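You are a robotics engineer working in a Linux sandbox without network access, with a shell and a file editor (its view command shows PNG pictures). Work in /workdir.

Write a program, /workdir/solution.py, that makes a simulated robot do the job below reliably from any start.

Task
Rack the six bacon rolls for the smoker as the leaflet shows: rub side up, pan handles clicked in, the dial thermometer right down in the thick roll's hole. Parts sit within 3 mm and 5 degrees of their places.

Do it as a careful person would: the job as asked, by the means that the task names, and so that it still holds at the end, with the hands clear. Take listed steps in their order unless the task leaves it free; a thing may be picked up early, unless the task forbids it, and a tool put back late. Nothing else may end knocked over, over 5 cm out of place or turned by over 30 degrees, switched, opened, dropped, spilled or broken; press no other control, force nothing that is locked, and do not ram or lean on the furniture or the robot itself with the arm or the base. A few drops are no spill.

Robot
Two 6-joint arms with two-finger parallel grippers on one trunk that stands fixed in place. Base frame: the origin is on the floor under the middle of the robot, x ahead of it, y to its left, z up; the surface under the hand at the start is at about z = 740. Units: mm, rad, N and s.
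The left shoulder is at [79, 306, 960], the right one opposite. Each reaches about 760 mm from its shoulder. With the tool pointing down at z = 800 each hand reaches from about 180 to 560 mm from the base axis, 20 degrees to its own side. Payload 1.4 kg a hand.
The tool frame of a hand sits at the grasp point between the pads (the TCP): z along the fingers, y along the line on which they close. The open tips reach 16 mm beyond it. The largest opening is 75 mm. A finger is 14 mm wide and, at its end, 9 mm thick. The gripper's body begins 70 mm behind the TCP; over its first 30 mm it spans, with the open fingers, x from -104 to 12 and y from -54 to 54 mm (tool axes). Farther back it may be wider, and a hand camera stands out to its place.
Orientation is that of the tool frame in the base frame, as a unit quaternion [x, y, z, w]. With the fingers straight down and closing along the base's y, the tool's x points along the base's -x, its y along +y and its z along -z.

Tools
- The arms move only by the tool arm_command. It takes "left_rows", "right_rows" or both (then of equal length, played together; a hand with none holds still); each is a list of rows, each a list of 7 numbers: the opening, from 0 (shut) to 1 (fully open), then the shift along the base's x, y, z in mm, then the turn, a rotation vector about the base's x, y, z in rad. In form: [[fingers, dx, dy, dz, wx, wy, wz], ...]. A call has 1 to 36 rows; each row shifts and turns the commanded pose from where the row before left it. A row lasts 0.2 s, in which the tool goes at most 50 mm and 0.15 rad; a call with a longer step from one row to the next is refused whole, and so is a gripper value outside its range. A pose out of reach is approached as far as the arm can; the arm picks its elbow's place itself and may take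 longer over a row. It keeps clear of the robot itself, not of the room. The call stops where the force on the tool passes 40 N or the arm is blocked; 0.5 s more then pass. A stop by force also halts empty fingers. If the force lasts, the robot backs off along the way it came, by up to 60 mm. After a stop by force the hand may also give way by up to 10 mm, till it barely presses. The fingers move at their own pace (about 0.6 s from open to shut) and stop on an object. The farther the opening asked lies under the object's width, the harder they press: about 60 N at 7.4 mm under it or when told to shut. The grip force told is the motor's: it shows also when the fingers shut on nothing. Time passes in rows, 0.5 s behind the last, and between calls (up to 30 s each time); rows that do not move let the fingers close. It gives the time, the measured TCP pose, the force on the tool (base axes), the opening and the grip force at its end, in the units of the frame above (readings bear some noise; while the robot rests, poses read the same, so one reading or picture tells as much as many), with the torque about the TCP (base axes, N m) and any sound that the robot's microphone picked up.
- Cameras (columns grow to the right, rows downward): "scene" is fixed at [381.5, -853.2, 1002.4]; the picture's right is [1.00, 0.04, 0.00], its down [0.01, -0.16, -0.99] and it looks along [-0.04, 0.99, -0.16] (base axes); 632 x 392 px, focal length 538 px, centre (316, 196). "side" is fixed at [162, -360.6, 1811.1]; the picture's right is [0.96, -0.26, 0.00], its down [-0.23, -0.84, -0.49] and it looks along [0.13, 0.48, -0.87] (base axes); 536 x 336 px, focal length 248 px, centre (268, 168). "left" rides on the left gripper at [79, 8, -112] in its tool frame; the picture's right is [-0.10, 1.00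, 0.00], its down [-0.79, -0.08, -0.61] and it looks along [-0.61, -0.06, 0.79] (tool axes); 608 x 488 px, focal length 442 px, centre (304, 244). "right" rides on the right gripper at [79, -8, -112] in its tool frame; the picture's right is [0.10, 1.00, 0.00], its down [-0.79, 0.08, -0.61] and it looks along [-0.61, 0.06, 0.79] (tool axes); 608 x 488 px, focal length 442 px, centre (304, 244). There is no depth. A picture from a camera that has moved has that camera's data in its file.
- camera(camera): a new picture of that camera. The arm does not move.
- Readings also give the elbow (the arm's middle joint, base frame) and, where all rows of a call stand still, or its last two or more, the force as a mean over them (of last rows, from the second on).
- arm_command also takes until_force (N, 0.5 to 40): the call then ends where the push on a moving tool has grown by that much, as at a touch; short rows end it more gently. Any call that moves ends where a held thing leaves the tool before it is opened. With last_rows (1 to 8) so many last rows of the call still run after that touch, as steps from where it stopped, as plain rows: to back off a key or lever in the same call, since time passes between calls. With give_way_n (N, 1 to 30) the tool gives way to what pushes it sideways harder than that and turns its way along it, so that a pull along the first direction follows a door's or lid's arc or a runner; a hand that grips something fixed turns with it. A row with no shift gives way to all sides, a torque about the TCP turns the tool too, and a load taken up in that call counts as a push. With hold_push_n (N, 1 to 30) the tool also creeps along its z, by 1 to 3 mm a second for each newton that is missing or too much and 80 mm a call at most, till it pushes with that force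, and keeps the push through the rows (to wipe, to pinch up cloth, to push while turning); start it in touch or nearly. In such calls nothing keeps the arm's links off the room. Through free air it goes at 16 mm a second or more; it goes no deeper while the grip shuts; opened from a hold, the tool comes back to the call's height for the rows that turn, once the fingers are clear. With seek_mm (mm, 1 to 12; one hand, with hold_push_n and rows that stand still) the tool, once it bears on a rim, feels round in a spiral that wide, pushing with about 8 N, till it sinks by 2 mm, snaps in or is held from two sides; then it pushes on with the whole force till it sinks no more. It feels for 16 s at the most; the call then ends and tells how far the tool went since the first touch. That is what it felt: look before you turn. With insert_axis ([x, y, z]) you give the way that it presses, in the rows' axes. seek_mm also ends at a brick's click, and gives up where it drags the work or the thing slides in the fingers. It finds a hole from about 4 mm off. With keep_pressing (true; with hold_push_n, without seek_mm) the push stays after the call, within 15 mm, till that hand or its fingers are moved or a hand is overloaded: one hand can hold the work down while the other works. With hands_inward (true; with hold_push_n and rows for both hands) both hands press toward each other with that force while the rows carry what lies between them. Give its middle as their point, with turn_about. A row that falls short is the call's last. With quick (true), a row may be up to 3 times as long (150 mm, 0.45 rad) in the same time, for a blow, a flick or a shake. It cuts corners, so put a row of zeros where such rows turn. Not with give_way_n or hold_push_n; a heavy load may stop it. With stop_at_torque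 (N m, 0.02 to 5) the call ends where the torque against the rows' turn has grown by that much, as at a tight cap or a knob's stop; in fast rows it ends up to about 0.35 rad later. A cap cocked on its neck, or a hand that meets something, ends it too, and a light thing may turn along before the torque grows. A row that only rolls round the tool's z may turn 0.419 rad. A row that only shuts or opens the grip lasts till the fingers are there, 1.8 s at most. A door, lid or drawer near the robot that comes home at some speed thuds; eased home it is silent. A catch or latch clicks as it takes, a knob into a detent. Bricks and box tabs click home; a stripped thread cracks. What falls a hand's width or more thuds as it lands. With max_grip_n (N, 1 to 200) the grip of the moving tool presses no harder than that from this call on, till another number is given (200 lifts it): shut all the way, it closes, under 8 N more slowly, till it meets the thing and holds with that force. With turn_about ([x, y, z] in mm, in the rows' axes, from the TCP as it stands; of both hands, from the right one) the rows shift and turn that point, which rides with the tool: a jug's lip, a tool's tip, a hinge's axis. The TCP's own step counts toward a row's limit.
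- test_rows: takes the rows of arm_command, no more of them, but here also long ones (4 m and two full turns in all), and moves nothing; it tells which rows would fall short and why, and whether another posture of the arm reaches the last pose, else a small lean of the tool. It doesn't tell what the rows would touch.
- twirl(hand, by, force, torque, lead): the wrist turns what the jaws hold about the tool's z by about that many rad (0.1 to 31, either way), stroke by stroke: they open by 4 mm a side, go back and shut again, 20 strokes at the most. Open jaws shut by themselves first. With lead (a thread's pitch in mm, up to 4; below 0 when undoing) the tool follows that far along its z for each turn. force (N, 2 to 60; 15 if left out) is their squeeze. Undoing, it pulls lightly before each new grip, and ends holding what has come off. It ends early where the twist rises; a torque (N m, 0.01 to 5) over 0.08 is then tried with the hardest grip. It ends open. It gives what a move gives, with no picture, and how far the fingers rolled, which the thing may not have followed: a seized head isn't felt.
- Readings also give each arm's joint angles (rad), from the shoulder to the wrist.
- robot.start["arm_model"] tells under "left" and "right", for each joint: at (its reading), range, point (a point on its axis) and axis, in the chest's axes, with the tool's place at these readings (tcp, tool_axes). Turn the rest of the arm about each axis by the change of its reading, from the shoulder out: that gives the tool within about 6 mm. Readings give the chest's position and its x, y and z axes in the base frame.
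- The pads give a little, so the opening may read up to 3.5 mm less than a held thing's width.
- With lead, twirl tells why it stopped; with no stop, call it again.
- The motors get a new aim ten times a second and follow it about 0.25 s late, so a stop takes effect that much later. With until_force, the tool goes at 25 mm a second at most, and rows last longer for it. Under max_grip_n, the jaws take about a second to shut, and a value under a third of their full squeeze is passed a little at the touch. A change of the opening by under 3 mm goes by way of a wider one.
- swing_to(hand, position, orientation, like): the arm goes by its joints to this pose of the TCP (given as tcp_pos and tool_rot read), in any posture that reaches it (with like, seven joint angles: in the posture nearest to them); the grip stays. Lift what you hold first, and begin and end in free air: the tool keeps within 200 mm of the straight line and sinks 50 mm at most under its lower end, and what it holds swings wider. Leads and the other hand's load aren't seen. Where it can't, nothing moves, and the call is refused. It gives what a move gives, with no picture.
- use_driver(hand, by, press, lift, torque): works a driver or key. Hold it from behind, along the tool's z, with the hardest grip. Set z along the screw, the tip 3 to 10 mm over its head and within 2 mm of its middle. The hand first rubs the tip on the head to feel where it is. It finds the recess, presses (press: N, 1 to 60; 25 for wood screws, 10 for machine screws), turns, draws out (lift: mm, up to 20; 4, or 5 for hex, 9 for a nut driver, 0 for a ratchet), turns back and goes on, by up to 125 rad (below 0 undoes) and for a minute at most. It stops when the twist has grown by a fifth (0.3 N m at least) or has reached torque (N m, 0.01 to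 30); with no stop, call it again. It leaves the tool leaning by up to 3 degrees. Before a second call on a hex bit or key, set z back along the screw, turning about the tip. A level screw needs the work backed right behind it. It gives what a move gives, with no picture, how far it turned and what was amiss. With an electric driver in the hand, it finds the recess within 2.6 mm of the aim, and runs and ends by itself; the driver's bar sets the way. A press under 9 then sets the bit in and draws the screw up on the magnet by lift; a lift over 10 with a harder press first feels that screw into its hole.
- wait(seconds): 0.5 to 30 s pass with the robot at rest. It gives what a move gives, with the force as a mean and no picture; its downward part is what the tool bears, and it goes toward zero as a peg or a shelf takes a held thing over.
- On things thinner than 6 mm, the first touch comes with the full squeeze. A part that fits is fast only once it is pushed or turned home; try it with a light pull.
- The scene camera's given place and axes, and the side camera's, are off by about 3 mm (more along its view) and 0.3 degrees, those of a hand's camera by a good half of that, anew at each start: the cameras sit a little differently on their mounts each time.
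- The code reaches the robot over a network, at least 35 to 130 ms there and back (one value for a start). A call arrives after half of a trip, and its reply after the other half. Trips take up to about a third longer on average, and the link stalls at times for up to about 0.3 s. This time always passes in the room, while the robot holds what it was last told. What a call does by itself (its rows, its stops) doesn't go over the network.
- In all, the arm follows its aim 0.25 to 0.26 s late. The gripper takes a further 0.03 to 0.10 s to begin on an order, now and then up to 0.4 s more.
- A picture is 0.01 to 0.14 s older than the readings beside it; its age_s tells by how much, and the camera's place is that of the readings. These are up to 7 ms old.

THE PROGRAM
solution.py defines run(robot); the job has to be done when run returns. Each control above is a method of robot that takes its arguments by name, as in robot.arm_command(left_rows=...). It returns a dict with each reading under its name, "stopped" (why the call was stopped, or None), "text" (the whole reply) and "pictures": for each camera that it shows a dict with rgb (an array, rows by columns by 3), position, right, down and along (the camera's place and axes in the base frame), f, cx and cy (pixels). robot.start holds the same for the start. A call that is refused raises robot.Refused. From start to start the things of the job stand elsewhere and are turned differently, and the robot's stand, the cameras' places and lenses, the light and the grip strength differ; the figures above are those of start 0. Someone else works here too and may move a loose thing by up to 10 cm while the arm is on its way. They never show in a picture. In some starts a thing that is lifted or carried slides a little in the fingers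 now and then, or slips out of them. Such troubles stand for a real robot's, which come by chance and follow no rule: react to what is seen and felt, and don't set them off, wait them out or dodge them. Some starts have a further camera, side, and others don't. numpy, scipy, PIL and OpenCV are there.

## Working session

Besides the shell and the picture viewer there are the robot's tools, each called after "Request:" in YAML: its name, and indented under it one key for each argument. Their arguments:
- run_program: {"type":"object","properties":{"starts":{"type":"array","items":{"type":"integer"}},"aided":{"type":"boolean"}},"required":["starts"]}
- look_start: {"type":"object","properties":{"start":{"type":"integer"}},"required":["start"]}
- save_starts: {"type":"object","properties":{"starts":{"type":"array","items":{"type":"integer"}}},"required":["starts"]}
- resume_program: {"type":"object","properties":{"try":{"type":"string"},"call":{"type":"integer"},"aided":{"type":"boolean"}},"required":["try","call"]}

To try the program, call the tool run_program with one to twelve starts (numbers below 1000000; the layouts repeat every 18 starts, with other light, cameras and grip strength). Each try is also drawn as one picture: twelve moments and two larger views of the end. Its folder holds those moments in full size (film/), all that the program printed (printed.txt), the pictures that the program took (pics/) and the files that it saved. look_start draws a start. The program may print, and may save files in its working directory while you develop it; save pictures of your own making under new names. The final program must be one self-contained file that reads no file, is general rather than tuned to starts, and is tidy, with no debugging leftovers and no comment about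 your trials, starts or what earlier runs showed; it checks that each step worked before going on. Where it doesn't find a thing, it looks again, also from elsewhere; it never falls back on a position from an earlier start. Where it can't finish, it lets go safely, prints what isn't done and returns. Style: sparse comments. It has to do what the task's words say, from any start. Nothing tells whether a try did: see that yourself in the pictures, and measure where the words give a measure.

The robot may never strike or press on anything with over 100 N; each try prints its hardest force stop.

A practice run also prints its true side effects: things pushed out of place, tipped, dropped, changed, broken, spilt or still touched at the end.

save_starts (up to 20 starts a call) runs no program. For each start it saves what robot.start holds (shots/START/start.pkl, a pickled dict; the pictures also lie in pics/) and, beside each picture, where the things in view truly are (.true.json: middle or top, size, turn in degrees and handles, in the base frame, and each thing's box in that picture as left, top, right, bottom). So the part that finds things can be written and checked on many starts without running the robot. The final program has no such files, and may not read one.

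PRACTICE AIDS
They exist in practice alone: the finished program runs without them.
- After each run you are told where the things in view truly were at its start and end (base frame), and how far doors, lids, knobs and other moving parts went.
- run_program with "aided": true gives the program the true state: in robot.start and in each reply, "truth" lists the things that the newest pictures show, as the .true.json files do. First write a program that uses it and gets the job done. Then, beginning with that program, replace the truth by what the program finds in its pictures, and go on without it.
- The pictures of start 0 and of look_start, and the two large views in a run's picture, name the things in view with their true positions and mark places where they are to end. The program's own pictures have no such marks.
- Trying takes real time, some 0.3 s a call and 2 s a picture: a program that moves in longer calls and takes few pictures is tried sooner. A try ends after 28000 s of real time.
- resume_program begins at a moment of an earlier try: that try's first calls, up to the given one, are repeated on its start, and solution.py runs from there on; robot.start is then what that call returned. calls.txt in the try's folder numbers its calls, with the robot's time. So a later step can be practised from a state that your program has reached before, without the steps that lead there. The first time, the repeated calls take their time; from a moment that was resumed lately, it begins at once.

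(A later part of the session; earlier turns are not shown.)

```bash
cd /workdir && awk '/LOCATE rack0/{f=1} f' runs/041_start303/notes.txt | cut -c1-220 | head -60; cat dev/tail.py
```

```text
LOCATE rack0
 #133 r 1.3s pan 0.89/0.4, rack1 0.94/0.5, handle0 0.78/0.9, rackB 0.90/0.6, handle1 0.85/0.5
 #135 r 3.2s pan 0.76/0.7**, slim1 0.80/0.5, rack1 0.97/0.3, handle0 0.85/0.4, rackB 0.95/0.6, handle1 0.86/0.6
 #137 r 3.2s pan 0.84/0.2, rack1 0.99/0.3, handle0 0.66/0.3, rackB 0.88/0.4, handle1 0.76/0.7
 #139 r 1.7s pan 0.79/0.6**, rack1 0.95/0.7
 #142 r 1.6s rackB 0.98/0.3
 #144 r 1.6s rackB 0.82/0.4, handle1 0.86/0.9 (0.1,-0.7,-1.3;-0,1)
 #146 r 2.4s pan 0.73/0.3, rack1 0.99/0.1, handle0 0.79/0.9, rackB 0.88/0.3
 #148 r 1.9s pan 0.83/0.6**, slim2 0.81/0.8, rack1 0.96/0.4
 #151 l 3.0s pan 0.95/0.6**, slim1 0.89/0.6, meatB 0.96/0.3, ther 0.76/0.8 (1.4,0.7,-0.5;0,1), rack1 0.96/1.0, handle0 0.84/0.3
 #154 r 1.7s handle0 0.89/0.9, rackB 0.89/0.4**, handle1 0.81/0.9 (0.2,-0.8,-1.5;-0,1)
 #156 r 2.1s pan 0.90/0.4, slim0 0.87/0.8, slim1 0.87/0.9, thick 0.80/1.0, meatB 0.93/0.2, ther 0.87/0.7 (1.4,0.6,-0.7;0,1), rack1 0.95/0.4
 #159 l 3.9s pan 0.97/0.5**, slim0 0.91/0.7, slim1 0.90/1.0, slim2 0.91/1.0, slim3 0.88/0.7, meatB 0.96/0.6, slim4 0.91/0.8, ther 0.80/0.7, rack1 0.97/0.6
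 #162 r 2.4s pan 0.75/0.5**, slim1 0.85/0.5, rack1 0.98/0.5, handle0 0.91/0.5, rackB 0.84/0.4, handle1 0.81/0.9 (0.0,-0.8,-1.4;-0,0)
 #164 r 1.7s pan 0.73/0.3, rack1 0.95/0.1, rackB 0.95/0.4
 #166 r 1.2s 
 #168 r 1.4s 
 #171 l 2.5s slim0 0.90/0.5, thick 0.86/1.0, slim3 0.86/1.0, meatB 1.00/0.3
 #173 l 3.5s pan 0.86/0.4, slim0 0.91/1.0, slim1 0.90/1.0, slim2 0.93/1.0, thick 0.82/0.5, slim3 0.83/1.0, meatB 0.96/0.6, slim4 0.90/0.8, rack1 0.99/0.4
 #176 r 2.1s handle0 0.80/0.7, rackB 0.90/0.3, handle1 0.72/0.3 (0.1,-0.7,-1.4;-0,0)
 #179 l 1.7s 
 #182 r 2.7s pan 0.96/0.2, rack1 0.96/0.4, handle0 0.87/0.5, rackB 0.91/0.4, handle1 0.85/0.9 (0.1,-0.7,-1.4;-0,0)
 #185 l 2.7s pan 0.95/0.3, meatB 0.98/0.3, ther 0.89/0.4, rack1 0.92/0.8
 #187 l 2.3s slim0 0.85/0.6, thick 0.80/0.8, meatB 0.97/0.5, ther 0.76/0.2
 #190 r 3.2s pan 0.82/0.7**, slim1 0.84/0.9 (-3.1,0.1,-0.3;0,1), meatB 0.99/0.2 (-3.6,0.7,-0.2;0,0), rack1 0.91/0.6 (-2.0,-0.1,0.6;0,0), handle0 0.64/0.2, rackB 0.84/0.3 (-1.5,-0.3,0.2;-0,0), handle1 0.73/0.4 (-0.8,-0.1,
 #193 l 3.2s pan 0.84/0.4, slim0 0.90/0.7, slim1 0.89/0.8, slim2 0.91/1.0, thick 0.85/1.0 (-1.6,0.8,0.3;-0,2), slim3 0.85/0.9, meatB 0.99/0.5 (-1.5,0.9,-0.2;0,0), slim4 0.88/1.0 (-1.5,0.4,0.4;0,0), ther 0.78/0.4
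 #196 r 3.5s pan!! 0.39/0.5**, slim1 0.79/0.6, rack1 0.89/0.7, handle0 0.77/0.9, rackB 0.80/0.5 (-1.5,-0.1,0.2;-0,0), handle1 0.64/0.4 (-0.6,-0.3,-1.4;-0,0)
 #199 l 2.4s slim0 0.83/1.0, slim1 0.87/1.0, slim2 0.74/1.0**, meatB 0.98/0.4 (-1.5,0.9,-0.2;0,0), slim4 0.68/0.5 (-1.6,0.5,0.4;0,0), rack1 0.92/0.7
 #202 r 2.6s rack1 0.90/0.2, handle0 0.84/0.6, rackB 0.87/0.6** (-1.5,0.0,0.2;-0,0), handle1 0.86/0.8 (-0.7,-0.4,-1.3;-0,0)
 #204 r 1.8s 
 #207 l 1.3s thick 0.82/0.7 (-1.6,0.8,0.3;-0,2)
 #210 r 1.9s rack1 0.95/0.2, handle0 0.92/0.6, rackB 0.94/0.5 (-1.5,-0.0,0.2;-0,0), handle1 0.84/0.9 (-0.6,-0.4,-1.4;-0,0)
 #213 l 2.8s slim0 0.80/0.4, thick 0.78/1.0 (-1.4,0.8,0.2;-0,1), slim3 0.79/1.0, meatB 0.99/0.1 (-1.6,0.9,-0.2;0,0), slim4 0.66/1.0** (-1.6,0.5,0.4;0,0)
 #215 l 3.8s slim0 0.87/0.7, slim1 0.87/1.0, slim2 0.90/1.0, thick 0.84/1.0 (-1.4,0.8,0.2;-0,1), slim3 0.90/1.0, meatB 0.95/0.4 (-1.6,1.0,-0.2;0,0), slim4 0.89/1.0 (-1.5,0.5,0.4;0,0), ther 0.85/0.7, rack1 0.95/0.2
 #218 r 1.4s handle0 0.75/0.2
 #220 r 2.1s rack1 0.83/0.4, handle0 0.75/0.9, rackB 0.88/0.6** (-1.5,-0.2,0.2;-0,0), handle1 0.75/0.3 (-0.6,-0.4,-1.4;-0,0)
 #223 l 1.5s ther 0.87/0.9, rack1 0.85/0.2
 #226 r 1.9s handle0 0.80/0.8, rackB 0.83/0.6** (-1.4,-0.2,0.2;-0,0), handle1 0.80/0.8 (-0.7,-0.4,-1.3;-0,0)
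 #229 l 3.1s slim0 0.91/1.0, slim1 0.91/1.0 (-1.3,0.1,-0.3;0,1), slim2 0.84/1.0, thick 0.83/0.2 (-1.4,0.8,0.2;-0,1), meatB 0.99/0.5 (-1.6,1.0,-0.2;0,0), slim4 0.81/0.3 (-1.5,0.5,0.4;0,0), rack1 0.91/0.6
 #231 l 1.6s 
 #233 l 1.4s 
BACK_OFF 


# ================================================================ development only
import pickle, time, traceback
np.set_printoptions(precision=1, suppress=True, linewidth=200)
NAMES = {'pan': 'blue drip pan', 'rack': 'wire cradle rack', 'slim roll': 'slim bacon roll', 'thick roll': 'thick bacon roll', 'thermometer': 'dial meat thermometer', 'handle': 'red pan handle', 'rack board': 'rack board', 'meat board': 'white meat board'}
MID = {'pan': 15, 'rack': 13.5, 'thermometer': -40.5, 'handle': -31, 'rack board': 18, 'meat board': 40}
LOG = dict(calls=[], sees=[]); MATCHES = []
def note(*a): print(*a, file=open('notes.txt', 'a'))
def snapshot(w):
    return dict(error={h: e.copy() for h, e in w.error.items()}, P=w.P.astype('f4'), joints=dict(w.joints), fences=list(w.fences), things=[(t.shape.name, t.pose.copy(), t.holder, t.lost) for t in w.things], extra=[(t.bias, t.eye, t.width) for t in w.things])
def short(t, w): return f"{t.shape.name.replace(' roll','').replace(' board','B').replace('mometer','')}{w.all(t.shape).index(t) if t.shape.count > 1 else ''}"
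class Tap:
    def __init__(s, robot): s.r = robot; s.n = 0; s.start = robot.start; s.Refused = robot.Refused; s.truth = None
    def __getattr__(s, name):
        def call(**kw):
            r = getattr(s.r, name)(**kw); s.n += 1
            if name == 'camera': s.truth = r.get('truth'); s.data = r['pictures'][kw['camera']]
            else:
                LOG['calls'].append((s.n, name, kw, {k: v for k, v in r.items() if k not in ('pictures', 'truth')}))
                ex = [l for l in r['text'].split('\n') if not l.startswith(('left_', 'right_', 'chest', 'time', 'left joints', 'right joints', 'stops so far'))]
                h = 'left' if 'left_rows' in kw else 'right'
                if ex: note(f'   #{s.n}', ' | '.join(ex)[:260], 'F', r[h + '_ft_force'])
            return r
        return call
_match = match
def match(picture, shape, guess, *a):
    m = _match(picture, shape, guess, *a); MATCHES.append((shape.name, guess, m and (m.pose, m.quality, m.share))); return m
_see = Hands.see
def see(self, hand, *wanted, **k):
    w = self.world; pre = snapshot(w); MATCHES.clear(); t0 = time.process_time(); seen = _see(self, hand, *wanted, **k); tap = self.robot
    LOG['sees'].append(dict(n=tap.n, hand=hand, mount=self.mount[hand], pre=pre, post=snapshot(w), width=self.width(hand), truth=tap.truth, matches=list(MATCHES), wanted=[[s.name for s in ss] for ss in wanted], data={k: v for k, v in tap.data.items() if k != 'rgb'}))
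    out = []; pan = w.all(PAN); tp = [t for t in tap.truth or [] if t['name'] == NAMES['pan']]
    if tp: tap.pan = shift(*tp[0]['centre'][:2], TABLE) @ rz(np.radians(tp[0]['yaw'] + 90))
    for t, ok in seen.items():
        M = inv(w.camera(hand)) @ w.where(t); ms = [m[2] for m in MATCHES if m[0] == t.shape.name and m[2] and norm(m[2][0][:3, 3] - M[:3, 3]) < 30]
        s = short(t, w) + ('' if ok else '!!') + (f' {max(m[1] for m in ms):.2f}/{ms[-1][2]:.1f}' + '*' * min(len(ms) - 1, 2) if ms else '')
        tr = [u for u in tap.truth or [] if u['name'] == NAMES[t.shape.name]]
        if tr and pan and 'pan' in tap.__dict__ and t.shape is not PAN:
            G = tap.pan @ inv(pan[0].pose)
            if G[0, 0] < 0: G = tap.pan @ rz(np.pi) @ inv(pan[0].pose)
            W = G @ w.where(t) @ shift(z=MID.get(t.shape.name, 0)); u = min(tr, key=lambda u: norm(u['centre'] - W[:3, 3])); e = W[:3, 3] - u['centre']
            per = 180 if t.shape.name in ('rack', 'handle') else 360
            ey = 0 if t.shape is THERMOMETER else (np.degrees(np.arctan2(W[1, 0], W[0, 0])) - u['yaw'] - 90 + per / 2) % per - per / 2
            et = np.degrees(np.arccos(min(W[2, 2], 1))) - u['tilt']
            if abs(e).max() > 1.3 or abs(ey) > 1.5 or abs(et) > 2.5 or t.holder: s += f' ({e[0]:.1f},{e[1]:.1f},{e[2]:.1f};{ey:.0f},{et:.0f})'
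        out.append(s)
    note(f' #{tap.n} {hand[0]} {time.process_time() - t0:.1f}s', ', '.join(out)); return seen
Hands.see = see
def vd(M): v = untwist(M); return np.r_[v[:3], np.degrees(v[3:])]
def traced(name, say):
    f = getattr(Job, name)
    def g(self, *a, **k):
        note(name.upper(), say(self, *a, **k)); return f(self, *a, **k)
    setattr(Job, name, g)
traced('work_on', lambda s, slot, *a: slot.name)
traced('locate', lambda s, t: short(t, s.world))
traced('inspect', lambda s, step: step[0].name)
traced('back_off', lambda s: '')
traced('pick', lambda s, t, h, g, w: f'{short(t, s.world)} {h} w={w:.0f} at {t.pose[:3, 3]} z={(t.pose @ g)[:3, 2].round(2).tolist()} y={(t.pose @ g)[:3, 1].round(2).tolist()}')
traced('put', lambda s, t, p, *a: f'{short(t, s.world)} w={s.width(t.holder)} final={p.final} at {p.pose()[:3, 3]} z={(p.pose() @ inv(s.world.in_tool(t)))[:3, 2].round(2).tolist()} intool {s.world.in_tool(t)[:3, 3]}')
_put = Job.put
def put(self, t, p, *a):
    self.robot.cur = (t, p, self)
    try: return _put(self, t, p, *a)
    finally: self.robot.cur = None; note('  => off', vd(inv(p.pose()) @ self.world.where(t)))
Job.put = put
_move = Hands.move
def move(self, hand, tool, *a, **k):
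    r = _move(self, hand, tool, *a, **k); cur = self.robot.__dict__.get('cur')
    if cur and cur[0].holder: note(f'     m#{self.robot.n}', vd(inv(cur[1].pose()) @ self.world.where(cur[0])), 'F', self.reply[hand + '_ft_force'])
    return r
Hands.move = move
_run = run
def Mishap_init(s, *a): note('MISHAP', *a); Exception.__init__(s, *a)
Mishap.__init__ = Mishap_init
def run(robot):
    try: _run(Tap(robot))
    except Exception: print(traceback.format_exc())
    pickle.dump(LOG, open('log.pkl', 'wb'))
_check_arm = World.check_arm
def check_arm(self, picture, pan):
    a = np.trace(self.P); _check_arm(self, picture, pan)
    if np.trace(self.P) > a + 1: note('ARM LOOSENED', picture.hand)
World.check_arm = check_arm
```

```bash
cd /workdir && cat src/c_vision.py
```

```text
# ---------------------------------------------------------------- matching shapes to a picture

def sample(image, uv):
    uv = np.ascontiguousarray(uv, np.float32)
    flat = uv.reshape(len(uv), -1, 2)
    out = cv2.remap(image, flat, None, cv2.INTER_LINEAR, borderMode=cv2.BORDER_REPLICATE)
    return out.reshape(uv.shape[:-1] + image.shape[2:])


class Lens:
    """A hand camera's projection and the part of its picture that the gripper hides."""

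    def __init__(self, data, hand, opening):
        self.hand, self.opening, self.f = hand, opening, data["f"]
        self.centre = np.array([data["cx"], data["cy"]]) - .5
        blind, layers = np.zeros(data["rgb"].shape[:2], np.uint8), []
        for part in (grid((-104, 12), (-62, 62), (-67, -100)), finger(opening, 1, 3),
                     finger(opening, -1, 3)):
            uv = self.project(apply(inv(CAMERA[hand]), part))
            cv2.fillConvexPoly(blind, cv2.convexHull(uv.astype(np.int32)), 1)
            wide = cv2.dilate(blind, np.ones((13, 13)))
            wide[[0, -1]] = wide[:, [0, -1]] = 1
            layers.append(cv2.distanceTransform(1 - wide, cv2.DIST_L2, 3))
        self.room = np.dstack([layers[2], layers[0]])

    def project(self, X):
        return X[..., :2] / np.maximum(X[..., 2:], 1) * self.f + self.centre

    def room_at(self, uv, X):
        """Pixels to the nearest blind part; the fingers do not hide what is before them."""
        x, y, z = np.moveaxis(apply(CAMERA[self.hand], X), -1, 0)
        before = (z < 25) & ((x > 11) | (x > -12) & (abs(y) < self.opening / 2 + 3))
        return np.where(before, *np.moveaxis(sample(self.room, uv), -1, 0)[::-1])

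    def shows(self, X, margin=3):
        return (self.room_at(self.project(X), X) > margin) & (X[..., 2] > 30)

    def flow(self, M, points):
        """How the points' pixels move with a small twist of the thing."""
        X = apply(M, points)
        d = (M[:2, :3] - (X[:, :2] / X[:, 2:])[..., None] * M[2, :3]) * self.f / X[:, 2:, None]
        return np.concatenate([d, np.cross(points[:, None], d)], 2)


class Picture(Lens):
    def __init__(self, data, hand, opening):
        super().__init__(data, hand, opening)
        rgb = data["rgb"].astype(np.float32)
        grey = rgb[-60:, 150:-150].mean((0, 1))
        r, g, b = np.moveaxis(rgb * (grey.mean() / grey) * (62 / grey.mean()) ** .7, 2, 0)
        light = (r + g + b) / 3 + 12
        # Channels: brightness, orange against blue, red against green.
        self.colour = np.dstack([40 * np.log(light / 74), 90 * (r - b) / light,
                                 45 * (r + b - 2 * g) / light])
        self.blurred = {}

    def chroma(self, pixels):
        level = round(2 * np.log2(max(pixels, .7)))
        if level not in self.blurred:
            self.blurred[level] = cv2.GaussianBlur(self.colour[..., 1:], (0, 0), 2 ** (level / 2))
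        return self.blurred[level]

    def likeness(self, colour):
        """From -1 to 1 for each pixel, 0 where it does not tell."""
        light, orange, red = np.moveaxis(cv2.GaussianBlur(self.colour, (0, 0), 1), 2, 0)
        meat = np.maximum(ramp(orange, 55, 70), ramp(red, 5, 11) * ramp(orange, 15, 30))
        if colour == "steel":
            tint = cv2.morphologyEx(abs(orange), cv2.MORPH_BLACKHAT, np.ones((15, 15)))
            like = cv2.dilate(ramp(tint, 8, 22), np.ones((5, 5)))
        else:
            like = {"blue": ramp(-orange, 5, 25), "meat": meat, "streaks": meat,
                    "red": ramp(red, 20, 30) * ramp(orange, 65, 85),
                    "grey": ramp(-abs(orange - 4), -21, -12) * ramp(-abs(light - 4), -28, -20),
                    "white": np.maximum(ramp(light, 15, 28) * ramp(-abs(orange - 5), -25, -15),
                                        meat / 2),
                    "wood": ramp(light, 8, 20) * ramp(orange, 15, 40) * (1 - meat)}[colour]
        return ((2 * like - 1) * (self.room[..., 0] > 0)).astype(np.float32)


def hidden(X, frames, halves):
    """Whether boxes (camera in each box's frame, half sizes) stand in front of points."""
    out, limit = np.zeros(len(X), bool), 1 - 3 / norm(X)
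    middles = inv(frames)[:, :3, 3]
    along = (middles @ X.T / (X * X).sum(1)).clip(0, 1)
    aside = (middles ** 2).sum(1)[:, None] - along * (2 * middles @ X.T - along * (X * X).sum(1))
    for k in np.flatnonzero(aside.min(1, initial=np.inf) < (halves ** 2).sum(1)):
        rays = frames[k, :3, :3] @ X.T + 1e-9
        a, b = ((s * halves[k] - frames[k, :3, 3])[:, None] / rays for s in (-1, 1))
        near, far = np.minimum(a, b).max(0), np.maximum(a, b).min(0)
        out |= (near < far) & (near > 0) & (near < limit)
    return out


def outline(picture, skin, M):
    """Edges where a smooth thing's surface turns out of sight."""
    X = apply(M, skin[:, :3])
    uv = picture.project(X)
    uv -= uv.mean(0)
    axes, _, _ = np.linalg.svd(uv.T @ uv)
    flat = uv @ axes
    flat /= flat.std(0)
    sector = np.floor(np.arctan2(flat[:, 0], flat[:, 1]) * 24 / np.pi)
    order = np.lexsort((-norm(flat), sector))
    pick = order[np.unique(sector[order], return_index=True)[1]]
    sight = unit(X[pick]) @ M[:3, :3]
    tangent = np.cross(skin[pick, 3:6], sight)
    return edge_rows(skin[pick, :3], unit(tangent))[norm(tangent) > .9]


class View:
    """What the picture holds around a shape's edges and skin, for a pose in the camera."""

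    def __init__(self, picture, shape, M, blockers, reach):
        self.picture, self.reach, self.scale = picture, reach, picture.f / norm(M[:3, 3])
        edges, eye, others = shape.edges, inv(M)[:3, 3], blockers
        if shape.skin is not None:
            edges = np.vstack([edges, outline(picture, shape.skin, M)])
        elif shape.solid:
            own = inv(M @ pose(p=shape.boxes[:, :3])), np.maximum(shape.boxes[:, 3:6] - 1.5, .1)
            blockers = [np.concatenate(pair) for pair in zip(blockers, own)]

        def in_sight(points, margin):
            X = apply(M, points)
            return picture.shows(X, margin) & ~hidden(X, *blockers)

        sight = unit(eye - edges[:, :3])
        a, b = (sight * edges[:, 6:9]).sum(1), (sight * edges[:, 9:12]).sum(1)
        facing = np.where(edges[:, 16] > 0, a * b < 0,
                          (np.maximum(a, b) > .08) | ~edges[:, 6:9].any(1))
        along = (sight * edges[:, 3:6]).sum(1, keepdims=True)
        facing &= abs(along[:, 0]) < .99
        front = edges[:, :3] + 1.3 * edges[:, 15:16] * unit(sight - along * edges[:, 3:6])
        self.edges = edges[facing & in_sight(front, 3 + edges[:, 15] * self.scale)]
        self.share = len(self.edges) / max(facing.sum(), 1)
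        self.telltales = edges[:, 17].any() * max(edges[facing, 17].sum(), 10)
        self.skin, self.plain = None, []
        if shape.plain is not None:
            X = apply(M, shape.plain)
            self.plain = picture.project(X[picture.shows(X) & ~hidden(X, *others)])
            # Seen edge-on, a dial is no more than two lines.
            self.telltales /= max(ramp(abs(unit(eye)[2]), .15, .45), .01)
        if shape.skin is not None:
            slant = (unit(eye - shape.skin[:, :3]) * shape.skin[:, 3:6]).sum(1)
            keep = (slant > .35) & in_sight(shape.skin[:, :3], 2 * self.scale)
            self.share = keep.sum() / (slant > .35).sum()
            if keep.sum() < 30:
                self.edges = self.edges[:0]
            self.skin, self.slant = shape.skin[keep], slant[keep]
        self.empty = len(self.edges) < 8
        if not self.empty:
            self.read_edges(M)
            if self.skin is not None:
                self.skin_uv = picture.project(apply(M, self.skin[:, :3]))
                self.skin_flow = picture.flow(M, self.skin[:, :3])

    def read_edges(self, M):
        """Edge strength across each edge, at half-pixel offsets within reach."""
        picture, edges = self.picture, self.edges
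        X = apply(M, edges[:, :3])
        uv, flow = picture.project(X), picture.flow(M, edges[:, :3])
        along = unit((flow[..., :3] @ edges[:, 3:6, None])[..., 0])
        across = along[:, ::-1] * (1, -1)
        self.flow = (across[:, None] @ flow)[:, 0]
        outward = edges[:, 16] * (self.flow[:, :3] * (edges[:, 6:9] + edges[:, 9:12])).sum(1) > 0
        across[outward] *= -1
        self.flow[outward] *= -1
        ray = picture.project(X + edges[:, 15:16] * unit(np.cross(X, edges[:, 3:6] @ M[:3, :3].T)))
        half = abs(((ray - uv) * across).sum(1))
        span = int(self.reach + half.max() + 5)
        line_uv = uv[:, None] + np.arange(-span, span + .1, .5)[:, None] * across[:, None]
        colour = sum(sample(picture.colour, line_uv + k * along[:, None]) for k in (-1.5, 0, 1.5))
        slope = gaussian_filter1d(colour, 1.4, axis=1, order=1) * 2 / 3
        step, free = edges[:, None, 12:15], picture.room_at(line_uv, X[:, None]) > 0
        self.offsets = np.arange(-self.reach, self.reach + .1, .5)
        row, sides = np.arange(len(edges))[:, None] + 0 * self.offsets, []
        for side in (-1, 1):
            signed = np.where(edges[:, 15:16] > 0, side, -1) * (slope * step).sum(2)
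            strength = np.where(step.any(2), np.maximum(signed, 0), norm(slope))
            sides.append(sample(np.float32(np.sqrt(strength * free + 1) - 1),
                                np.dstack([2 * (self.offsets + side * half[:, None] + span), row])))
        self.strength = np.sqrt(sides[0] * sides[1])

    def best_twist(self, S):
        """Searches the twists that S allows, by rounds of random trials."""
        rng, L = np.random.default_rng(0), np.linalg.cholesky(S)
        J, rows = self.flow @ L, np.arange(len(self.flow))
        contrast = self.strength - gaussian_filter1d(self.strength, 16, axis=1)
        trials = rng.normal(size=(1500, 6)) * .9
        for width in (5, 3.5, 2.5, 1.5, 1):
            wide = gaussian_filter1d(maximum_filter1d(contrast, int(2 * width) + 1), width)
            wide[:, [0, -1]] = 0
            index = np.rint(2 * (trials @ J.T + self.reach)).astype(int)
            score = wide[rows, index.clip(0, wide.shape[1] - 1)].sum(1) - (trials ** 2).sum(1)
            if self.skin is not None:
                some = slice(None, None, 1 + len(self.skin) // 130)
                uv = np.tensordot(np.float32(trials), np.float32(self.skin_flow[some] @ L), (1, 2))
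                uv += np.float32(self.skin_uv[some])
                got, known = sample(self.picture.chroma(2 * self.scale), uv), self.skin[some, 6:]
                miss = sum(((got[..., c] - np.float32(known[:, c])) / noise) ** 2
                           for c, noise in enumerate((18, 6)))
                score += 200 * np.exp(-.5 * miss).mean(1)
            best = trials[np.argsort(-score)[:40]]
            step = np.linalg.cholesky(np.linalg.inv(4 * J.T @ J / len(J) / width ** 2
                                                    + 4 * np.eye(6)))
            trials = np.vstack([best, best.repeat(30, 0) + rng.normal(size=(1200, 6)) @ step.T])
        return L @ best[0]

    def equations(self, tolerance):
        """Normal equations for a twist towards the picture, and the match's quality."""
        s, rows = self.strength, np.arange(len(self.edges))
        peak = np.zeros_like(s)
        peak[:, 1:-1] = s[:, 1:-1] * (s[:, 1:-1] >= np.maximum(s[:, :-2], s[:, 2:]))
        k = (peak * np.exp(-.5 * (self.offsets / 1.5 / tolerance) ** 2)).argmax(1)
        k = k.clip(1, s.shape[1] - 2)
        a, b, c = s[rows, k - 1], peak[rows, k], s[rows, k + 1]
        miss = self.offsets[k] + np.clip(.25 * (a - c) / np.minimum(a - 2 * b + c, -1e-6), -.3, .3)
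        noise = max(.6, (.1 if self.skin is None else .5) * self.scale)
        weight = ramp(b, .3, 1.8) / (1 + (miss / max(tolerance, 1.5 * noise)) ** 2) ** 2
        J = self.flow * (weight / noise ** 2)[:, None]
        H, g = J.T @ self.flow, J.T @ miss
        fits = ramp(b, .3, 1.2) * np.exp(-.5 * (miss / 2 / noise) ** 2)
        quality = fits.mean()
        self.proof = fits @ self.edges[:, 17] / self.telltales if self.telltales else 1
        if len(self.plain):
            light, orange, _ = sample(self.picture.colour, self.plain).T
            colourless = ramp(-abs(orange - 4), -28, -18) * ramp(light, -25, -15)
            quality *= ramp(colourless.mean(), 0, .8)
        if self.skin is None:
            return H, g, quality
        image, likeness = self.picture.chroma(1.3 * self.scale), []
        seen = sample(image, self.skin_uv)
        slope = np.stack([sample(image, self.skin_uv + d) - sample(image, self.skin_uv - d)
                          for d in np.eye(2)], 2) / 2
        for channel, noise in enumerate((9, 2.5)):
            known, got = self.skin[:, 6 + channel], seen[:, channel]
            J = (slope[:, channel, None] @ self.skin_flow)[:, 0]
            miss = known - got
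            weight = self.slant / (1 + ((miss - np.median(miss)) / 1.5 / noise) ** 2)
            # The light may shift and scale each colour.
            light = np.c_[np.ones(len(known)), known, self.skin[:, 3:6]]
            both = np.c_[J, miss]
            both -= light @ np.linalg.solve(light.T * weight @ light + np.diag([0, 1e3, 5, 5, 5]),
                                            light.T * weight @ both)
            normal = both.T * weight @ both / noise ** 2 / 4
            H, g = H + normal[:6, :6], g + normal[:6, 6]
            likeness.append(1 - np.mean(np.minimum(miss ** 2, 3 * known.var() + 9 * noise ** 2))
                            / (2 * known.var() + 2 * noise ** 2))
        return H, g, .3 * quality + .7 * np.mean(likeness)


@dataclass
class Match:
    pose: np.ndarray            # in the camera
    covariance: np.ndarray
    quality: float
    share: float                # how much of the thing is in sight
    telling: bool = False       # nothing else would look like this


def match(picture, shape, guess, S, blockers, least_share):
    """Fits a shape near a guess with covariance S; None if too little of it is in sight."""
    M, view = guess, View(picture, shape, guess, blockers, 6)
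    if view.empty or view.share < least_share:
        return None
    blur = np.sqrt(np.percentile((view.flow @ S * view.flow).sum(1), 90))
    for part in (1, .6, .25) if blur > 15 else (1, .25):
        if blur * part > 2 and not view.empty:
            view = View(picture, shape, M, blockers, int(min(3 * blur * part + 6, 60)))
            if not view.empty:
                M = M @ twist(view.best_twist(S * part ** 2))
    prior = np.linalg.inv(S)
    for tolerance in (4, 2.5, 1.5, 1.2, 1) + (1, 1) * (shape.skin is not None):
        view = View(picture, shape, M, blockers, 9)
        if view.empty:
            return None
        H, g, quality = view.equations(tolerance)
        if tolerance < 2 and quality < shape.good / 2:
            return Match(M, S, quality, view.share)
        last = M
        M = M @ twist(np.linalg.solve(H + prior, g - prior @ untwist(inv(guess) @ M)))
    R = np.linalg.inv(H + spread([1 / 40] * 3, [1 / .4] * 3))
    depth = last[:3, 3] @ last[:3, :3] * shape.blur[2]
    floor = spread([shape.blur[0]] * 3, [shape.blur[1]] * 3)
    floor[:3, :3] += np.outer(depth, depth)
    doubt = max(.85 / max(quality, .3), 1) ** 4 * max(.7 / view.share, 1)
    telling = view.proof > .45
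    if telling and shape.plugs:
        # In clutter, a shape fits nearly as well a little to the side.
        beside = [View(picture, shape, pose(p=way * 8 / view.scale) @ last, blockers, 9)
                  for way in (rz(.6) @ QUARTERS)[:, :3, 0]]
        telling = quality > .33 + np.mean([0 if v.empty else v.equations(1)[2] for v in beside])
    return Match(last @ twist(R @ g), R + doubt * floor, quality, view.share, telling)


def wrong_roll(picture, shape, M, blockers):
    """Whether the picture shows a hole in a slim roll, or none in the thick one."""
    X = apply(M, grid(*[np.arange(-6, 7, 1.5)] * 2, [shape.boxes[0, 5] - 1.5]))
    if (shape not in ROLLS or unit(inv(M)[:3, 3])[2] < .4
            or not all(picture.shows(X) & ~hidden(X, *blockers))):
        return False
    return (np.sort(sample(picture.colour, picture.project(X))[:, 0])[3] < -25) != (shape is THICK)


def scan(picture, camera, rest, taken, edge, number):
    """The likeliest spots of a thing that lies somewhere as in rest, outside the taken hulls."""
    marks = [(colour, weight, p) for colour, weight, points in rest.marks
             for p in apply(rest.pose, points)]
    radius = max(norm(p[:2]) for _, _, p in marks)
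    cell = 3 if radius < 150 else 5
    pad = int(radius / cell) + 2
    floor = grid(np.arange(120, 800, 20), np.arange(-740, 760, 20), [TABLE])
    X = apply(inv(camera), floor)
    floor = floor[picture.shows(X) & (X[:, 2] < 700), :2]
    if not len(floor):
        return []
    corner = floor.min(0) - pad * cell
    size = (np.ptp(floor, axis=0) / cell).astype(int) + 2 * pad + 1
    likeness = {colour: picture.likeness(colour) for colour, _, _ in rest.marks}
    for image, hull in itertools.product(likeness.values(), taken):
        uv = picture.project(apply(inv(camera), hull)).clip(-2000, 2000)
        cv2.fillConvexPoly(image, cv2.convexHull(uv.astype(np.int32)), -.3)
    K = np.array([[picture.f, 0, picture.centre[0]], [0, picture.f, picture.centre[1]], [0, 0, 1]])
    layers = {}
    for colour, z in {(colour, round(p[2] / 4)) for colour, _, p in marks}:
        plane = (inv(camera) @ shift(*corner, 4 * z))[:3, [1, 0, 3]] * (cell, cell, 1)
        layers[colour, z] = cv2.warpPerspective(cv2.GaussianBlur(likeness[colour], (0, 0), 1.5),
                                                K @ plane, size[::-1].tolist(),
                                                flags=cv2.INTER_LINEAR | cv2.WARP_INVERSE_MAP)
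        if colour == "streaks":
            disc = cv2.getStructuringElement(cv2.MORPH_ELLIPSE, (9, 9))
            layers[colour, z] = cv2.morphologyEx(layers[colour, z], cv2.MORPH_CLOSE, disc)
    step = min(110 * cell / radius, 10)
    yaws = degrees(0, max(rest.period - step, 0), step)
    scores = np.zeros((len(yaws), size[0] - 2 * pad, size[1] - 2 * pad), np.float32)
    for score, R in zip(scores, rz(yaws)):
        for colour, weight, p in marks:
            i, j = np.rint(R[:2, :2] @ p[:2] / cell).astype(int) + pad
            score += weight * layers[colour, round(p[2] / 4)][i:i + len(score),
                                                              j:j + score.shape[1]]
    best, which = scores.max(0) / sum(abs(m[1]) for m in marks), scores.argmax(0)
    xy = corner + cell * (pad + np.moveaxis(np.indices(best.shape), 0, -1))
    best[xy[..., 0] < edge] = 0
    found = []
    while len(found) < number and best.max() > .3:
        i = np.unravel_index(best.argmax(), best.shape)
        found.append(shift(*xy[i]) @ rz(yaws[which[i]]))
        best[norm(xy - xy[i]) < 35] = 0
    return found
```

```bash
cd /workdir && RAW=1 SC=.7 C=3 python dev/replay.py 041_start303:133,135,137,146,162,182 && cat src/b_shapes.py
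```

```text
# ---------------------------------------------------------------- the things' shapes
# A row of edges: point, tangent, the two faces' normals, colour step outward, wire radius,
# whether it shows only as an outline, and whether it belongs to the thing's telltale part.

UP = (0, 0, 1)
BLUE_INSIDE, RED_INSIDE = (0, .7, 0), (0, -.35, -1)
BRIGHT_INSIDE, DARK_INSIDE = (-.7, .7, 0), (.7, 0, 0)


def edge_rows(points, tangent, face=(0, 0, 0), other=None, step=(0, 0, 0), radius=0, outline=0):
    parts = points, tangent, face, face if other is None else other, step
    n = len(points)
    return np.hstack([np.broadcast_to(p, (n, 3)) for p in parts] + [[[radius, outline, 0]] * n])


def telltale(edges):
    return [np.c_[rows[:, :-1], np.ones(len(rows))] for rows in edges]


def line(a, b, n, **kind):
    a, b = np.array(a, float), np.array(b, float)
    return edge_rows(a + np.linspace(0, 1, n + 2)[1:-1, None] * (b - a), unit(b - a), **kind)


def circle(middle, r, n, slopes=(0, 0), **kind):
    """Between two faces whose normals lean outward from straight up by these degrees."""
    axes = rz(np.arange(n) * 2 * np.pi / n)
    face, other = ((axes @ ry(np.radians(slope)))[:, :3, 2] for slope in slopes)
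    return edge_rows(middle + r * axes[:, :3, 0], axes[:, :3, 1], face, other, **kind)


def rectangle(middle, x, y, n, top=True, **kind):
    corners = np.add(middle, [(x, -y, 0), (x, y, 0), (-x, y, 0), (-x, -y, 0)])
    return np.vstack([line(a, b, n, face=np.cross(unit(b - a), UP), other=UP if top else None,
                           **kind) for a, b in zip(corners, np.roll(corners, -1, 0))])


def moved_edges(M, edges):
    directions = edges[:, 3:12].reshape(-1, 3, 3) @ M[:3, :3].T
    return np.c_[apply(M, edges[:, :3]), directions.reshape(-1, 9), edges[:, 12:]]


def border(x, y, z, n):
    return rectangle((0, 0, z), x, y, n)[:, :3]


def plate_marks(colour, x, y, z):
    return [(colour, 1, border(x - 9, y - 9, z, 6)), (colour, -1, border(x + 9, y + 9, z, 6)),
            (colour, 1, grid((-x / 2, 0, x / 2), (-y / 2, 0, y / 2), [z]))]


@dataclass(eq=False)
class Rest:
    """A way to lie in which a shape is searched for."""
    pose: np.ndarray
    sigma: tuple
    marks: list                 # (colour, weight, points)
    period: float = 180         # degrees of yaw after which the marks repeat
    variants: tuple = (np.eye(4),)  # poses of the thing that the marks do not tell apart


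@dataclass(eq=False)
class Shape:
    name: str
    count: int
    edges: np.ndarray
    boxes: list
    rests: list
    two_way: bool = False       # the same when turned end for end
    blur: tuple = (.15, .003, .002)  # mm, rad and share of the distance that a match is off
    good: float = .65           # least quality of a match
    glimpse: float = .2         # least share of it that must be in sight for a match
    solid: bool = True
    skin: np.ndarray = None     # surface points, normals and colours
    plain: np.ndarray = None    # points at which it shows no colour
    grasps: np.ndarray = None   # tool poses in the thing's frame
    widths: np.ndarray = None
    dislike: np.ndarray = 0     # cost of each grasp
    squeeze: float = 200
    depth: float = 12           # how far it goes down into its place
    plugs: bool = False         # it has pins that go into holes
    hull: np.ndarray = field(init=False)

    def __post_init__(self):
        self.boxes = np.array(self.boxes, float)
        self.hull = np.vstack([b[:3] + grid(*[np.linspace(-h, h, int(2 + h / 14))
                                              for h in b[3:6] - b[6] / 4]) for b in self.boxes])
        if self.grasps is not None:
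            widths, dislike = (x + np.zeros(len(self.grasps)) for x in (self.widths, self.dislike))
            points = apply(inv(self.grasps), self.edges[:, :3])
            fit = ~in_fingers(points, widths[:, None] + 7).any(1) | (not self.plugs)
            self.grasps, self.widths, self.dislike = self.grasps[fit], widths[fit], dislike[fit]


FLAT = (12, 12, .1, .001, .001, .12)
LOOSE = (8, 8, 10, .25, .25, .2)
QUARTERS = rz(degrees(0, 270, 90))
HEADINGS = QUARTERS[::2]
PITCHES = ry(degrees(-52.5, 52.5, 7.5))
SOCKETS = grid((-40, 40), (-139, 139), [29.5])
PAN_FLOOR = 4
GRIP = 72                       # of a handle, over its pins' ends
BLOCK = np.array([135, -90, 80])
HANDLE_BLOCKS = grid([136], (-75, 75), [36])


def pan_shape():
    edges = [rectangle((0, 0, 22.6), 123, 128, 26, step=BLUE_INSIDE, outline=1),
             rectangle((0, 0, .9), 122.4, 126.4, 26, top=False, step=BLUE_INSIDE)]
    edges += [circle(s, 7.5, 12, step=BRIGHT_INSIDE) for s in SOCKETS]
    edges += [circle(s - (0, 0, 1.4), 3, 8, step=DARK_INSIDE) for s in SOCKETS]
    boxes = [(0, 0, 2, 122, 126, 2, 0)] + [(x, y, 15, 7.5, 7.5, 15, 2) for x, y, _ in SOCKETS]
    for s in (-1, 1):
        boxes += [(121.3 * s, 0, 11.3, 1.7, 128, 11.3, 0), (0, 126.3 * s, 11.3, 123, 1.7, 11.3, 0)]
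    rest = Rest(shift(z=TABLE), FLAT, plate_marks("blue", 123, 128, 12), 90, QUARTERS[:2])
    return Shape("pan", 1, np.vstack(edges), boxes, [rest], two_way=True, blur=(.15, .001, .001),
                 glimpse=.04)


def rack_board_shape():
    edges = [rectangle((0, 0, 8.7), 165, 140, 14, outline=1)]
    edges += telltale(rectangle(b, 13, 55, 5) for b in HANDLE_BLOCKS)
    boxes = [(0, 0, 5, 165, 140, 5, 0)] + [(x, y, 23, 13, 55, 13, 0) for x, y, _ in HANDLE_BLOCKS]
    rest = Rest(shift(z=TABLE), FLAT, plate_marks("wood", 165, 140, 9), variants=QUARTERS)
    return Shape("rack board", 1, np.vstack(edges), boxes, [rest], blur=(.5, .003, .002), good=.75)


def meat_board_shape():
    block = [rectangle(BLOCK - (0, 0, 70), 20, 20, 4, top=False, step=DARK_INSIDE)]
    for x, y in grid((-1, 1), (-1, 1)):
        corner = BLOCK + (20 * x, 20 * y, 0)
        block.append(line(corner - (0, 0, 70), corner, 5, face=(x, 0, 0), other=(0, y, 0),
                          outline=1))
    edges = [rectangle((0, 0, 9.5), 165, 122.5, 14, step=BRIGHT_INSIDE, outline=1)]
    edges += telltale(block)
    boxes = [(0, 0, 5, 165, 122.5, 5, 0), (*BLOCK[:2], 45, 20, 20, 35, 0)]
    rest = Rest(shift(z=TABLE), FLAT, plate_marks("white", 165, 122.5, 9), variants=HEADINGS)
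    return Shape("meat board", 1, np.vstack(edges), boxes, [rest], blur=(.5, .003, .002), good=.75,
                 glimpse=.12)


def rack_shape():
    wires, boxes = [], []
    for s in (-1, 1):
        wires += [((55 * s, -119.2, 2), (55 * s, 119.2, 2), 18),
                  ((-55, 119.2 * s, 2), (55, 119.2 * s, 2), 8),
                  ((-27, 39 * s, 25), (27, 39 * s, 25), 5)]
        boxes += [(55 * s, 0, 2, 2, 121, 2, 2), (0, 119.2 * s, 2, 57, 2, 2, 2),
                  (0, 39 * s, 24, 29, 3, 3, 2), (27 * s, 0, 11.8, 2, 100, 2, 2),
                  (0, 117 * s, 14, 29, 3, 13, 2)]
        for y in (-78, 0, 78):
            wires.append(((27 * s, y - 16.3, 11.8), (27 * s, y + 16.3, 11.8), 4))
            wires += [((27 * s, y + 16.3 * u, 11.8), (27 * s, y + 39 * u, 25), 3) for u in (-1, 1)]
    edges = np.vstack([line(*w, radius=2) for w in wires])
    marks = [("steel", 1, edges[:, :3]),
             ("steel", -1, grid((-42, 0, 42), np.linspace(-100, 100, 8), [6]))]
    leaning = [ry(a) @ DOWN @ shift(z=-8.5 - 5 * abs(np.sin(a))) for a in degrees(-40, 40, 5)]
    grasps = chain(shift(z=11.8) @ rz(np.pi / 2), HEADINGS, leaning)
    rests = [Rest(shift(z=TABLE + z), sigma, marks, variants=pose(p=grid([0], (0, -78, 78), [0])))
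             for z, sigma in ((10, (6, 6, .5, .004, .004, .08)), (8, LOOSE), (25, LOOSE))]
    return Shape("rack", 2, edges, boxes, rests, two_way=True, blur=(.2, .003, .003), good=.68,
                 glimpse=.1, solid=False, grasps=grasps, widths=58, depth=19)


def handle_shape():
    edges = [line((-28, 0, 0), (28, 0, 0), 16, radius=8.9, step=RED_INSIDE)]
    boxes = [(0, 0, 0, 29, 9, 9, 8)]
    ends = np.vstack([circle((0, 0, z), r, 18, slopes, step=RED_INSIDE, outline=1)
                      for z, r, slopes in ((0, 7.4, (0, 45)), (-1.5, 8.9, (45, 90)))])
    bend = apply(shift(34, 0, -6) @ ry(degrees(0, 90, 30)), [(0, 0, 6)])[:, 0]
    leg = [moved_edges(shift(29) @ ry(np.pi / 2), ends), circle((40, 0, -48), 5.9, 12),
           line((40, 0, -48), bend[-1], 9, radius=3), line((40, 0, -70), (40, 0, -51), 4, radius=3)]
    leg += [line(a, b, 1, radius=3) for a, b in zip(bend, bend[1:])]
    for M in HEADINGS:
        edges += telltale(moved_edges(M, rows) for rows in leg)
        boxes.append((40 * M[0, 0], 0, 37 - GRIP, 3, 3, 37, 3))
    marks = [("red", 1, grid(np.linspace(-26, 26, 6), (-4, 4), [0])),
             ("red", -.5, border(38, 17, 0, 4))]
    tilts = rx(np.radians([90, -90, 55, -55, 125, -125]))
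    rests = [Rest(shift(z=TABLE + 12 + GRIP), (8, 8, 3, .05, .02, .2), marks),
             Rest(shift(z=TABLE + 18), (6, 6, 8, .15, .1, .15), marks, variants=tilts),
             Rest(shift(z=TABLE + 50), (8, 8, 14, .2, .25, .15), marks, variants=tilts)]
    grasps = chain(rx(degrees(-120, 120, 10)), HEADINGS, PITCHES, DOWN @ shift(z=-6),
                   [np.eye(4), shift(z=-4)])
    dislike = 4 * ramp(abs(grasps[:, 0, 2]), .05, .4) + (norm(grasps[:, :3, 3]) - 6) / 2
    return Shape("handle", 2, np.vstack(edges), boxes, rests, two_way=True, blur=(.25, .008, .005),
                 good=.58, grasps=grasps, widths=18.5, dislike=dislike, depth=21.5, plugs=True)


def thermometer_shape():
    dial = [circle((0, 0, 0), 21.5, 14), circle((0, 0, -.7), 23.3, 32, (0, 90), outline=1),
            circle((0, 0, -10.7), 23.3, 32, (90, 135), outline=1),
            circle((0, 0, -13.6), 20.2, 32, (135, 180)),
            line((0, 0, -1), (0, 0, -10), 2, radius=23.3)]
    edges = [*telltale(dial), line((0, 0, -19), (0, 0, -76), 16, radius=2)]
    boxes = [(0, 0, -6.5, x, y, 6.5, 2) for x, y in ((23.3, 8), (8, 23.3), (17.5, 17.5))]
    boxes.append((0, 0, -46, 2, 2, 35, 2))
    face = [("white", 1, circle((0, 0, 0), 15, 12)[:, :3]),
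            ("white", -1, circle((0, 0, 0), 29, 12)[:, :3])]
    steel = [("grey", 1, circle((0, 0, 0), 8, 12)[:, :3]),
             ("grey", -1, circle((0, 0, 0), 31, 12)[:, :3])]
    lying, leaning = (chain(rz(degrees(0, 330, 30)), ry(np.array(tilts)), shift(z=10))
                      for tilts in ([1.45], [.7, 1.3, 1.9]))
    rests = [Rest(shift(z=TABLE + 102), (6, 6, 4, .03, .03, .01), face, 0),
             Rest(shift(z=TABLE + 26), (7, 7, 6, .12, .12, .18), steel, 0,
                  [DOWN @ shift(z=21), *lying]),
             Rest(shift(z=TABLE + 60), (8, 8, 14, .2, .2, .18), steel, 0, leaning)]
    spins, upright = rz(degrees(0, 345, 15)), ry(degrees(-120, 120, 10))
    sideways = ry(np.r_[degrees(70, 120, 5), -degrees(70, 120, 5)])
    by_rim = np.vstack([chain(shift(z=-6), spins, upright, DOWN @ shift(z=-8)),
                        chain(shift(z=-1), spins, sideways, DOWN @ shift(z=-11))])
    by_faces = chain(shift(z=-7), spins, rx(np.radians([90, -90])), shift(z=-26))
    by_stem = chain(shift(z=-50), spins, ry(degrees(50, 310, 13)), DOWN @ shift(z=-7))
    counts = [len(by_rim), len(by_faces), len(by_stem)]
    dislike = np.r_[8 * ramp(by_rim[:, 2, 0], -.4, .1) + norm(by_rim[:, :3, 3] - (0, 0, -6)) - 8,
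                    np.repeat([8, 16], counts[1:])]
    plain = np.vstack([circle((0, 0, -6), r, 12)[:, :3] for r in (8, 17)] + [edges[-1][:, :3]])
    return Shape("thermometer", 1, np.vstack(edges), boxes, rests, blur=(.2, .008, .004), good=.6,
                 plain=plain, grasps=np.vstack([by_rim, by_faces, by_stem]),
                 widths=np.repeat([47, 14, 4], counts), dislike=dislike, squeeze=30, depth=32.5,
                 plugs=True)


# The slim roll on a capsule-shaped grid, from its open end on and from its top round:
# distance from the capsule's spine, orange and red. Each character is a level from "0" up.
ROLL_TABLE = """
@@ROLL@@
"""


def roll_shape(name, count, scale, edges):
    rows = np.array([[[ord(c) - ord("0") for c in part] for part in row.split()]
                     for row in ROLL_TABLE.replace("~", "\\").strip().splitlines()])
    n, _, m = rows.shape
    arc = ((np.arange(n) + .5) / n - .5) * (60 + 20 * np.pi)
    spine = np.clip(arc, -30, 30)
    way = chain(rx(-np.arange(m) * 2 * np.pi / m), ry((arc - spine) / 20))[:, :3, 2]
    points = way.reshape(m, n, 3).swapaxes(0, 1) * (10 + .3 * rows[:, 0, :, None])
    points[..., 0] += spine[:, None]
    points *= scale
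    normals = unit(np.cross(np.gradient(points, axis=0),
                            np.roll(points, -1, 1) - np.roll(points, 1, 1)))
    skin = np.dstack([points, normals, 1.6 * rows[:, 1], .7 * rows[:, 2] - 12]).reshape(-1, 8)
    half = np.multiply((51, 21.3, 18), scale)
    marks = [("meat", 1, grid(np.linspace(-42, 40, 7), (-11, 0, 11), [6]) * scale),
             ("meat", -.5, border(half[0] + 12, half[1] + 10, 0, 5))]
    streaks = [("streaks", *mark[1:]) for mark in marks]
    end = [("streaks", 1, circle((0, 0, 40), 12, 8)[:, :3]),
           ("streaks", 1, grid([0], [0], (-30, -15, 0, 15)))]
    round_it = chain(rx(degrees(-180, 172.5, 7.5)), HEADINGS)
    off_middle = chain([shift(-24), shift(24)], round_it, PITCHES[1::2])
    grasps = np.vstack([chain(round_it, PITCHES), off_middle]) @ DOWN @ shift(z=-11)
    widths = 2 * np.hypot(half[1] * grasps[:, 1, 1], half[2] * grasps[:, 2, 1])
    dislike = (grasps[:, 2, 1] / .4) ** 2 + 8 * (abs(grasps[:, 0, 3]) > 12)
    upright, tipped = (chain(rx(np.radians(tilts)), HEADINGS)
                       for tilts in ([0, 40, -40], [80, -80, 125, -125, 180]))
    low, high = (6, 6, 7, .25, .12, .15), (8, 8, 12, .25, .25, .15)
    rests = [Rest(shift(z=TABLE + half[2] + 9), low, marks, variants=upright),
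             Rest(shift(z=TABLE + half[1] + 6), low, streaks, variants=tipped),
             Rest(shift(z=TABLE + half[2] + 36), high, streaks, variants=[*upright, *tipped]),
             Rest(shift(z=TABLE + half[0] + 7), (8, 8, 8, .05, .05, .3), end, 0,
                  chain(rz(degrees(0, 315, 45)), ry(np.radians([90, -90]))))]
    return Shape(name, count, edges, [(0, 0, 0, *half, .6 * half[2])], rests,
                 blur=(.3, .01, .008), good=.62, skin=skin, grasps=grasps, widths=widths,
                 dislike=dislike, squeeze=22)


HOLE_TOP = 21
PAN, RACK_BOARD, MEAT_BOARD = pan_shape(), rack_board_shape(), meat_board_shape()
BOARDS = RACK_BOARD, MEAT_BOARD
RACK, HANDLE, THERMOMETER = rack_shape(), handle_shape(), thermometer_shape()
SLIM = roll_shape("slim roll", 5, (1.007, 1.007, 1.007), np.zeros((0, 18)))
THICK = roll_shape("thick roll", 1, (1.063, 1.281, 1.281),
                   circle((0, 0, HOLE_TOP), 3.6, 12, step=DARK_INSIDE))
ROLLS = SLIM, THICK


def kin(shape):
    return ROLLS if shape in ROLLS else (shape,)
```

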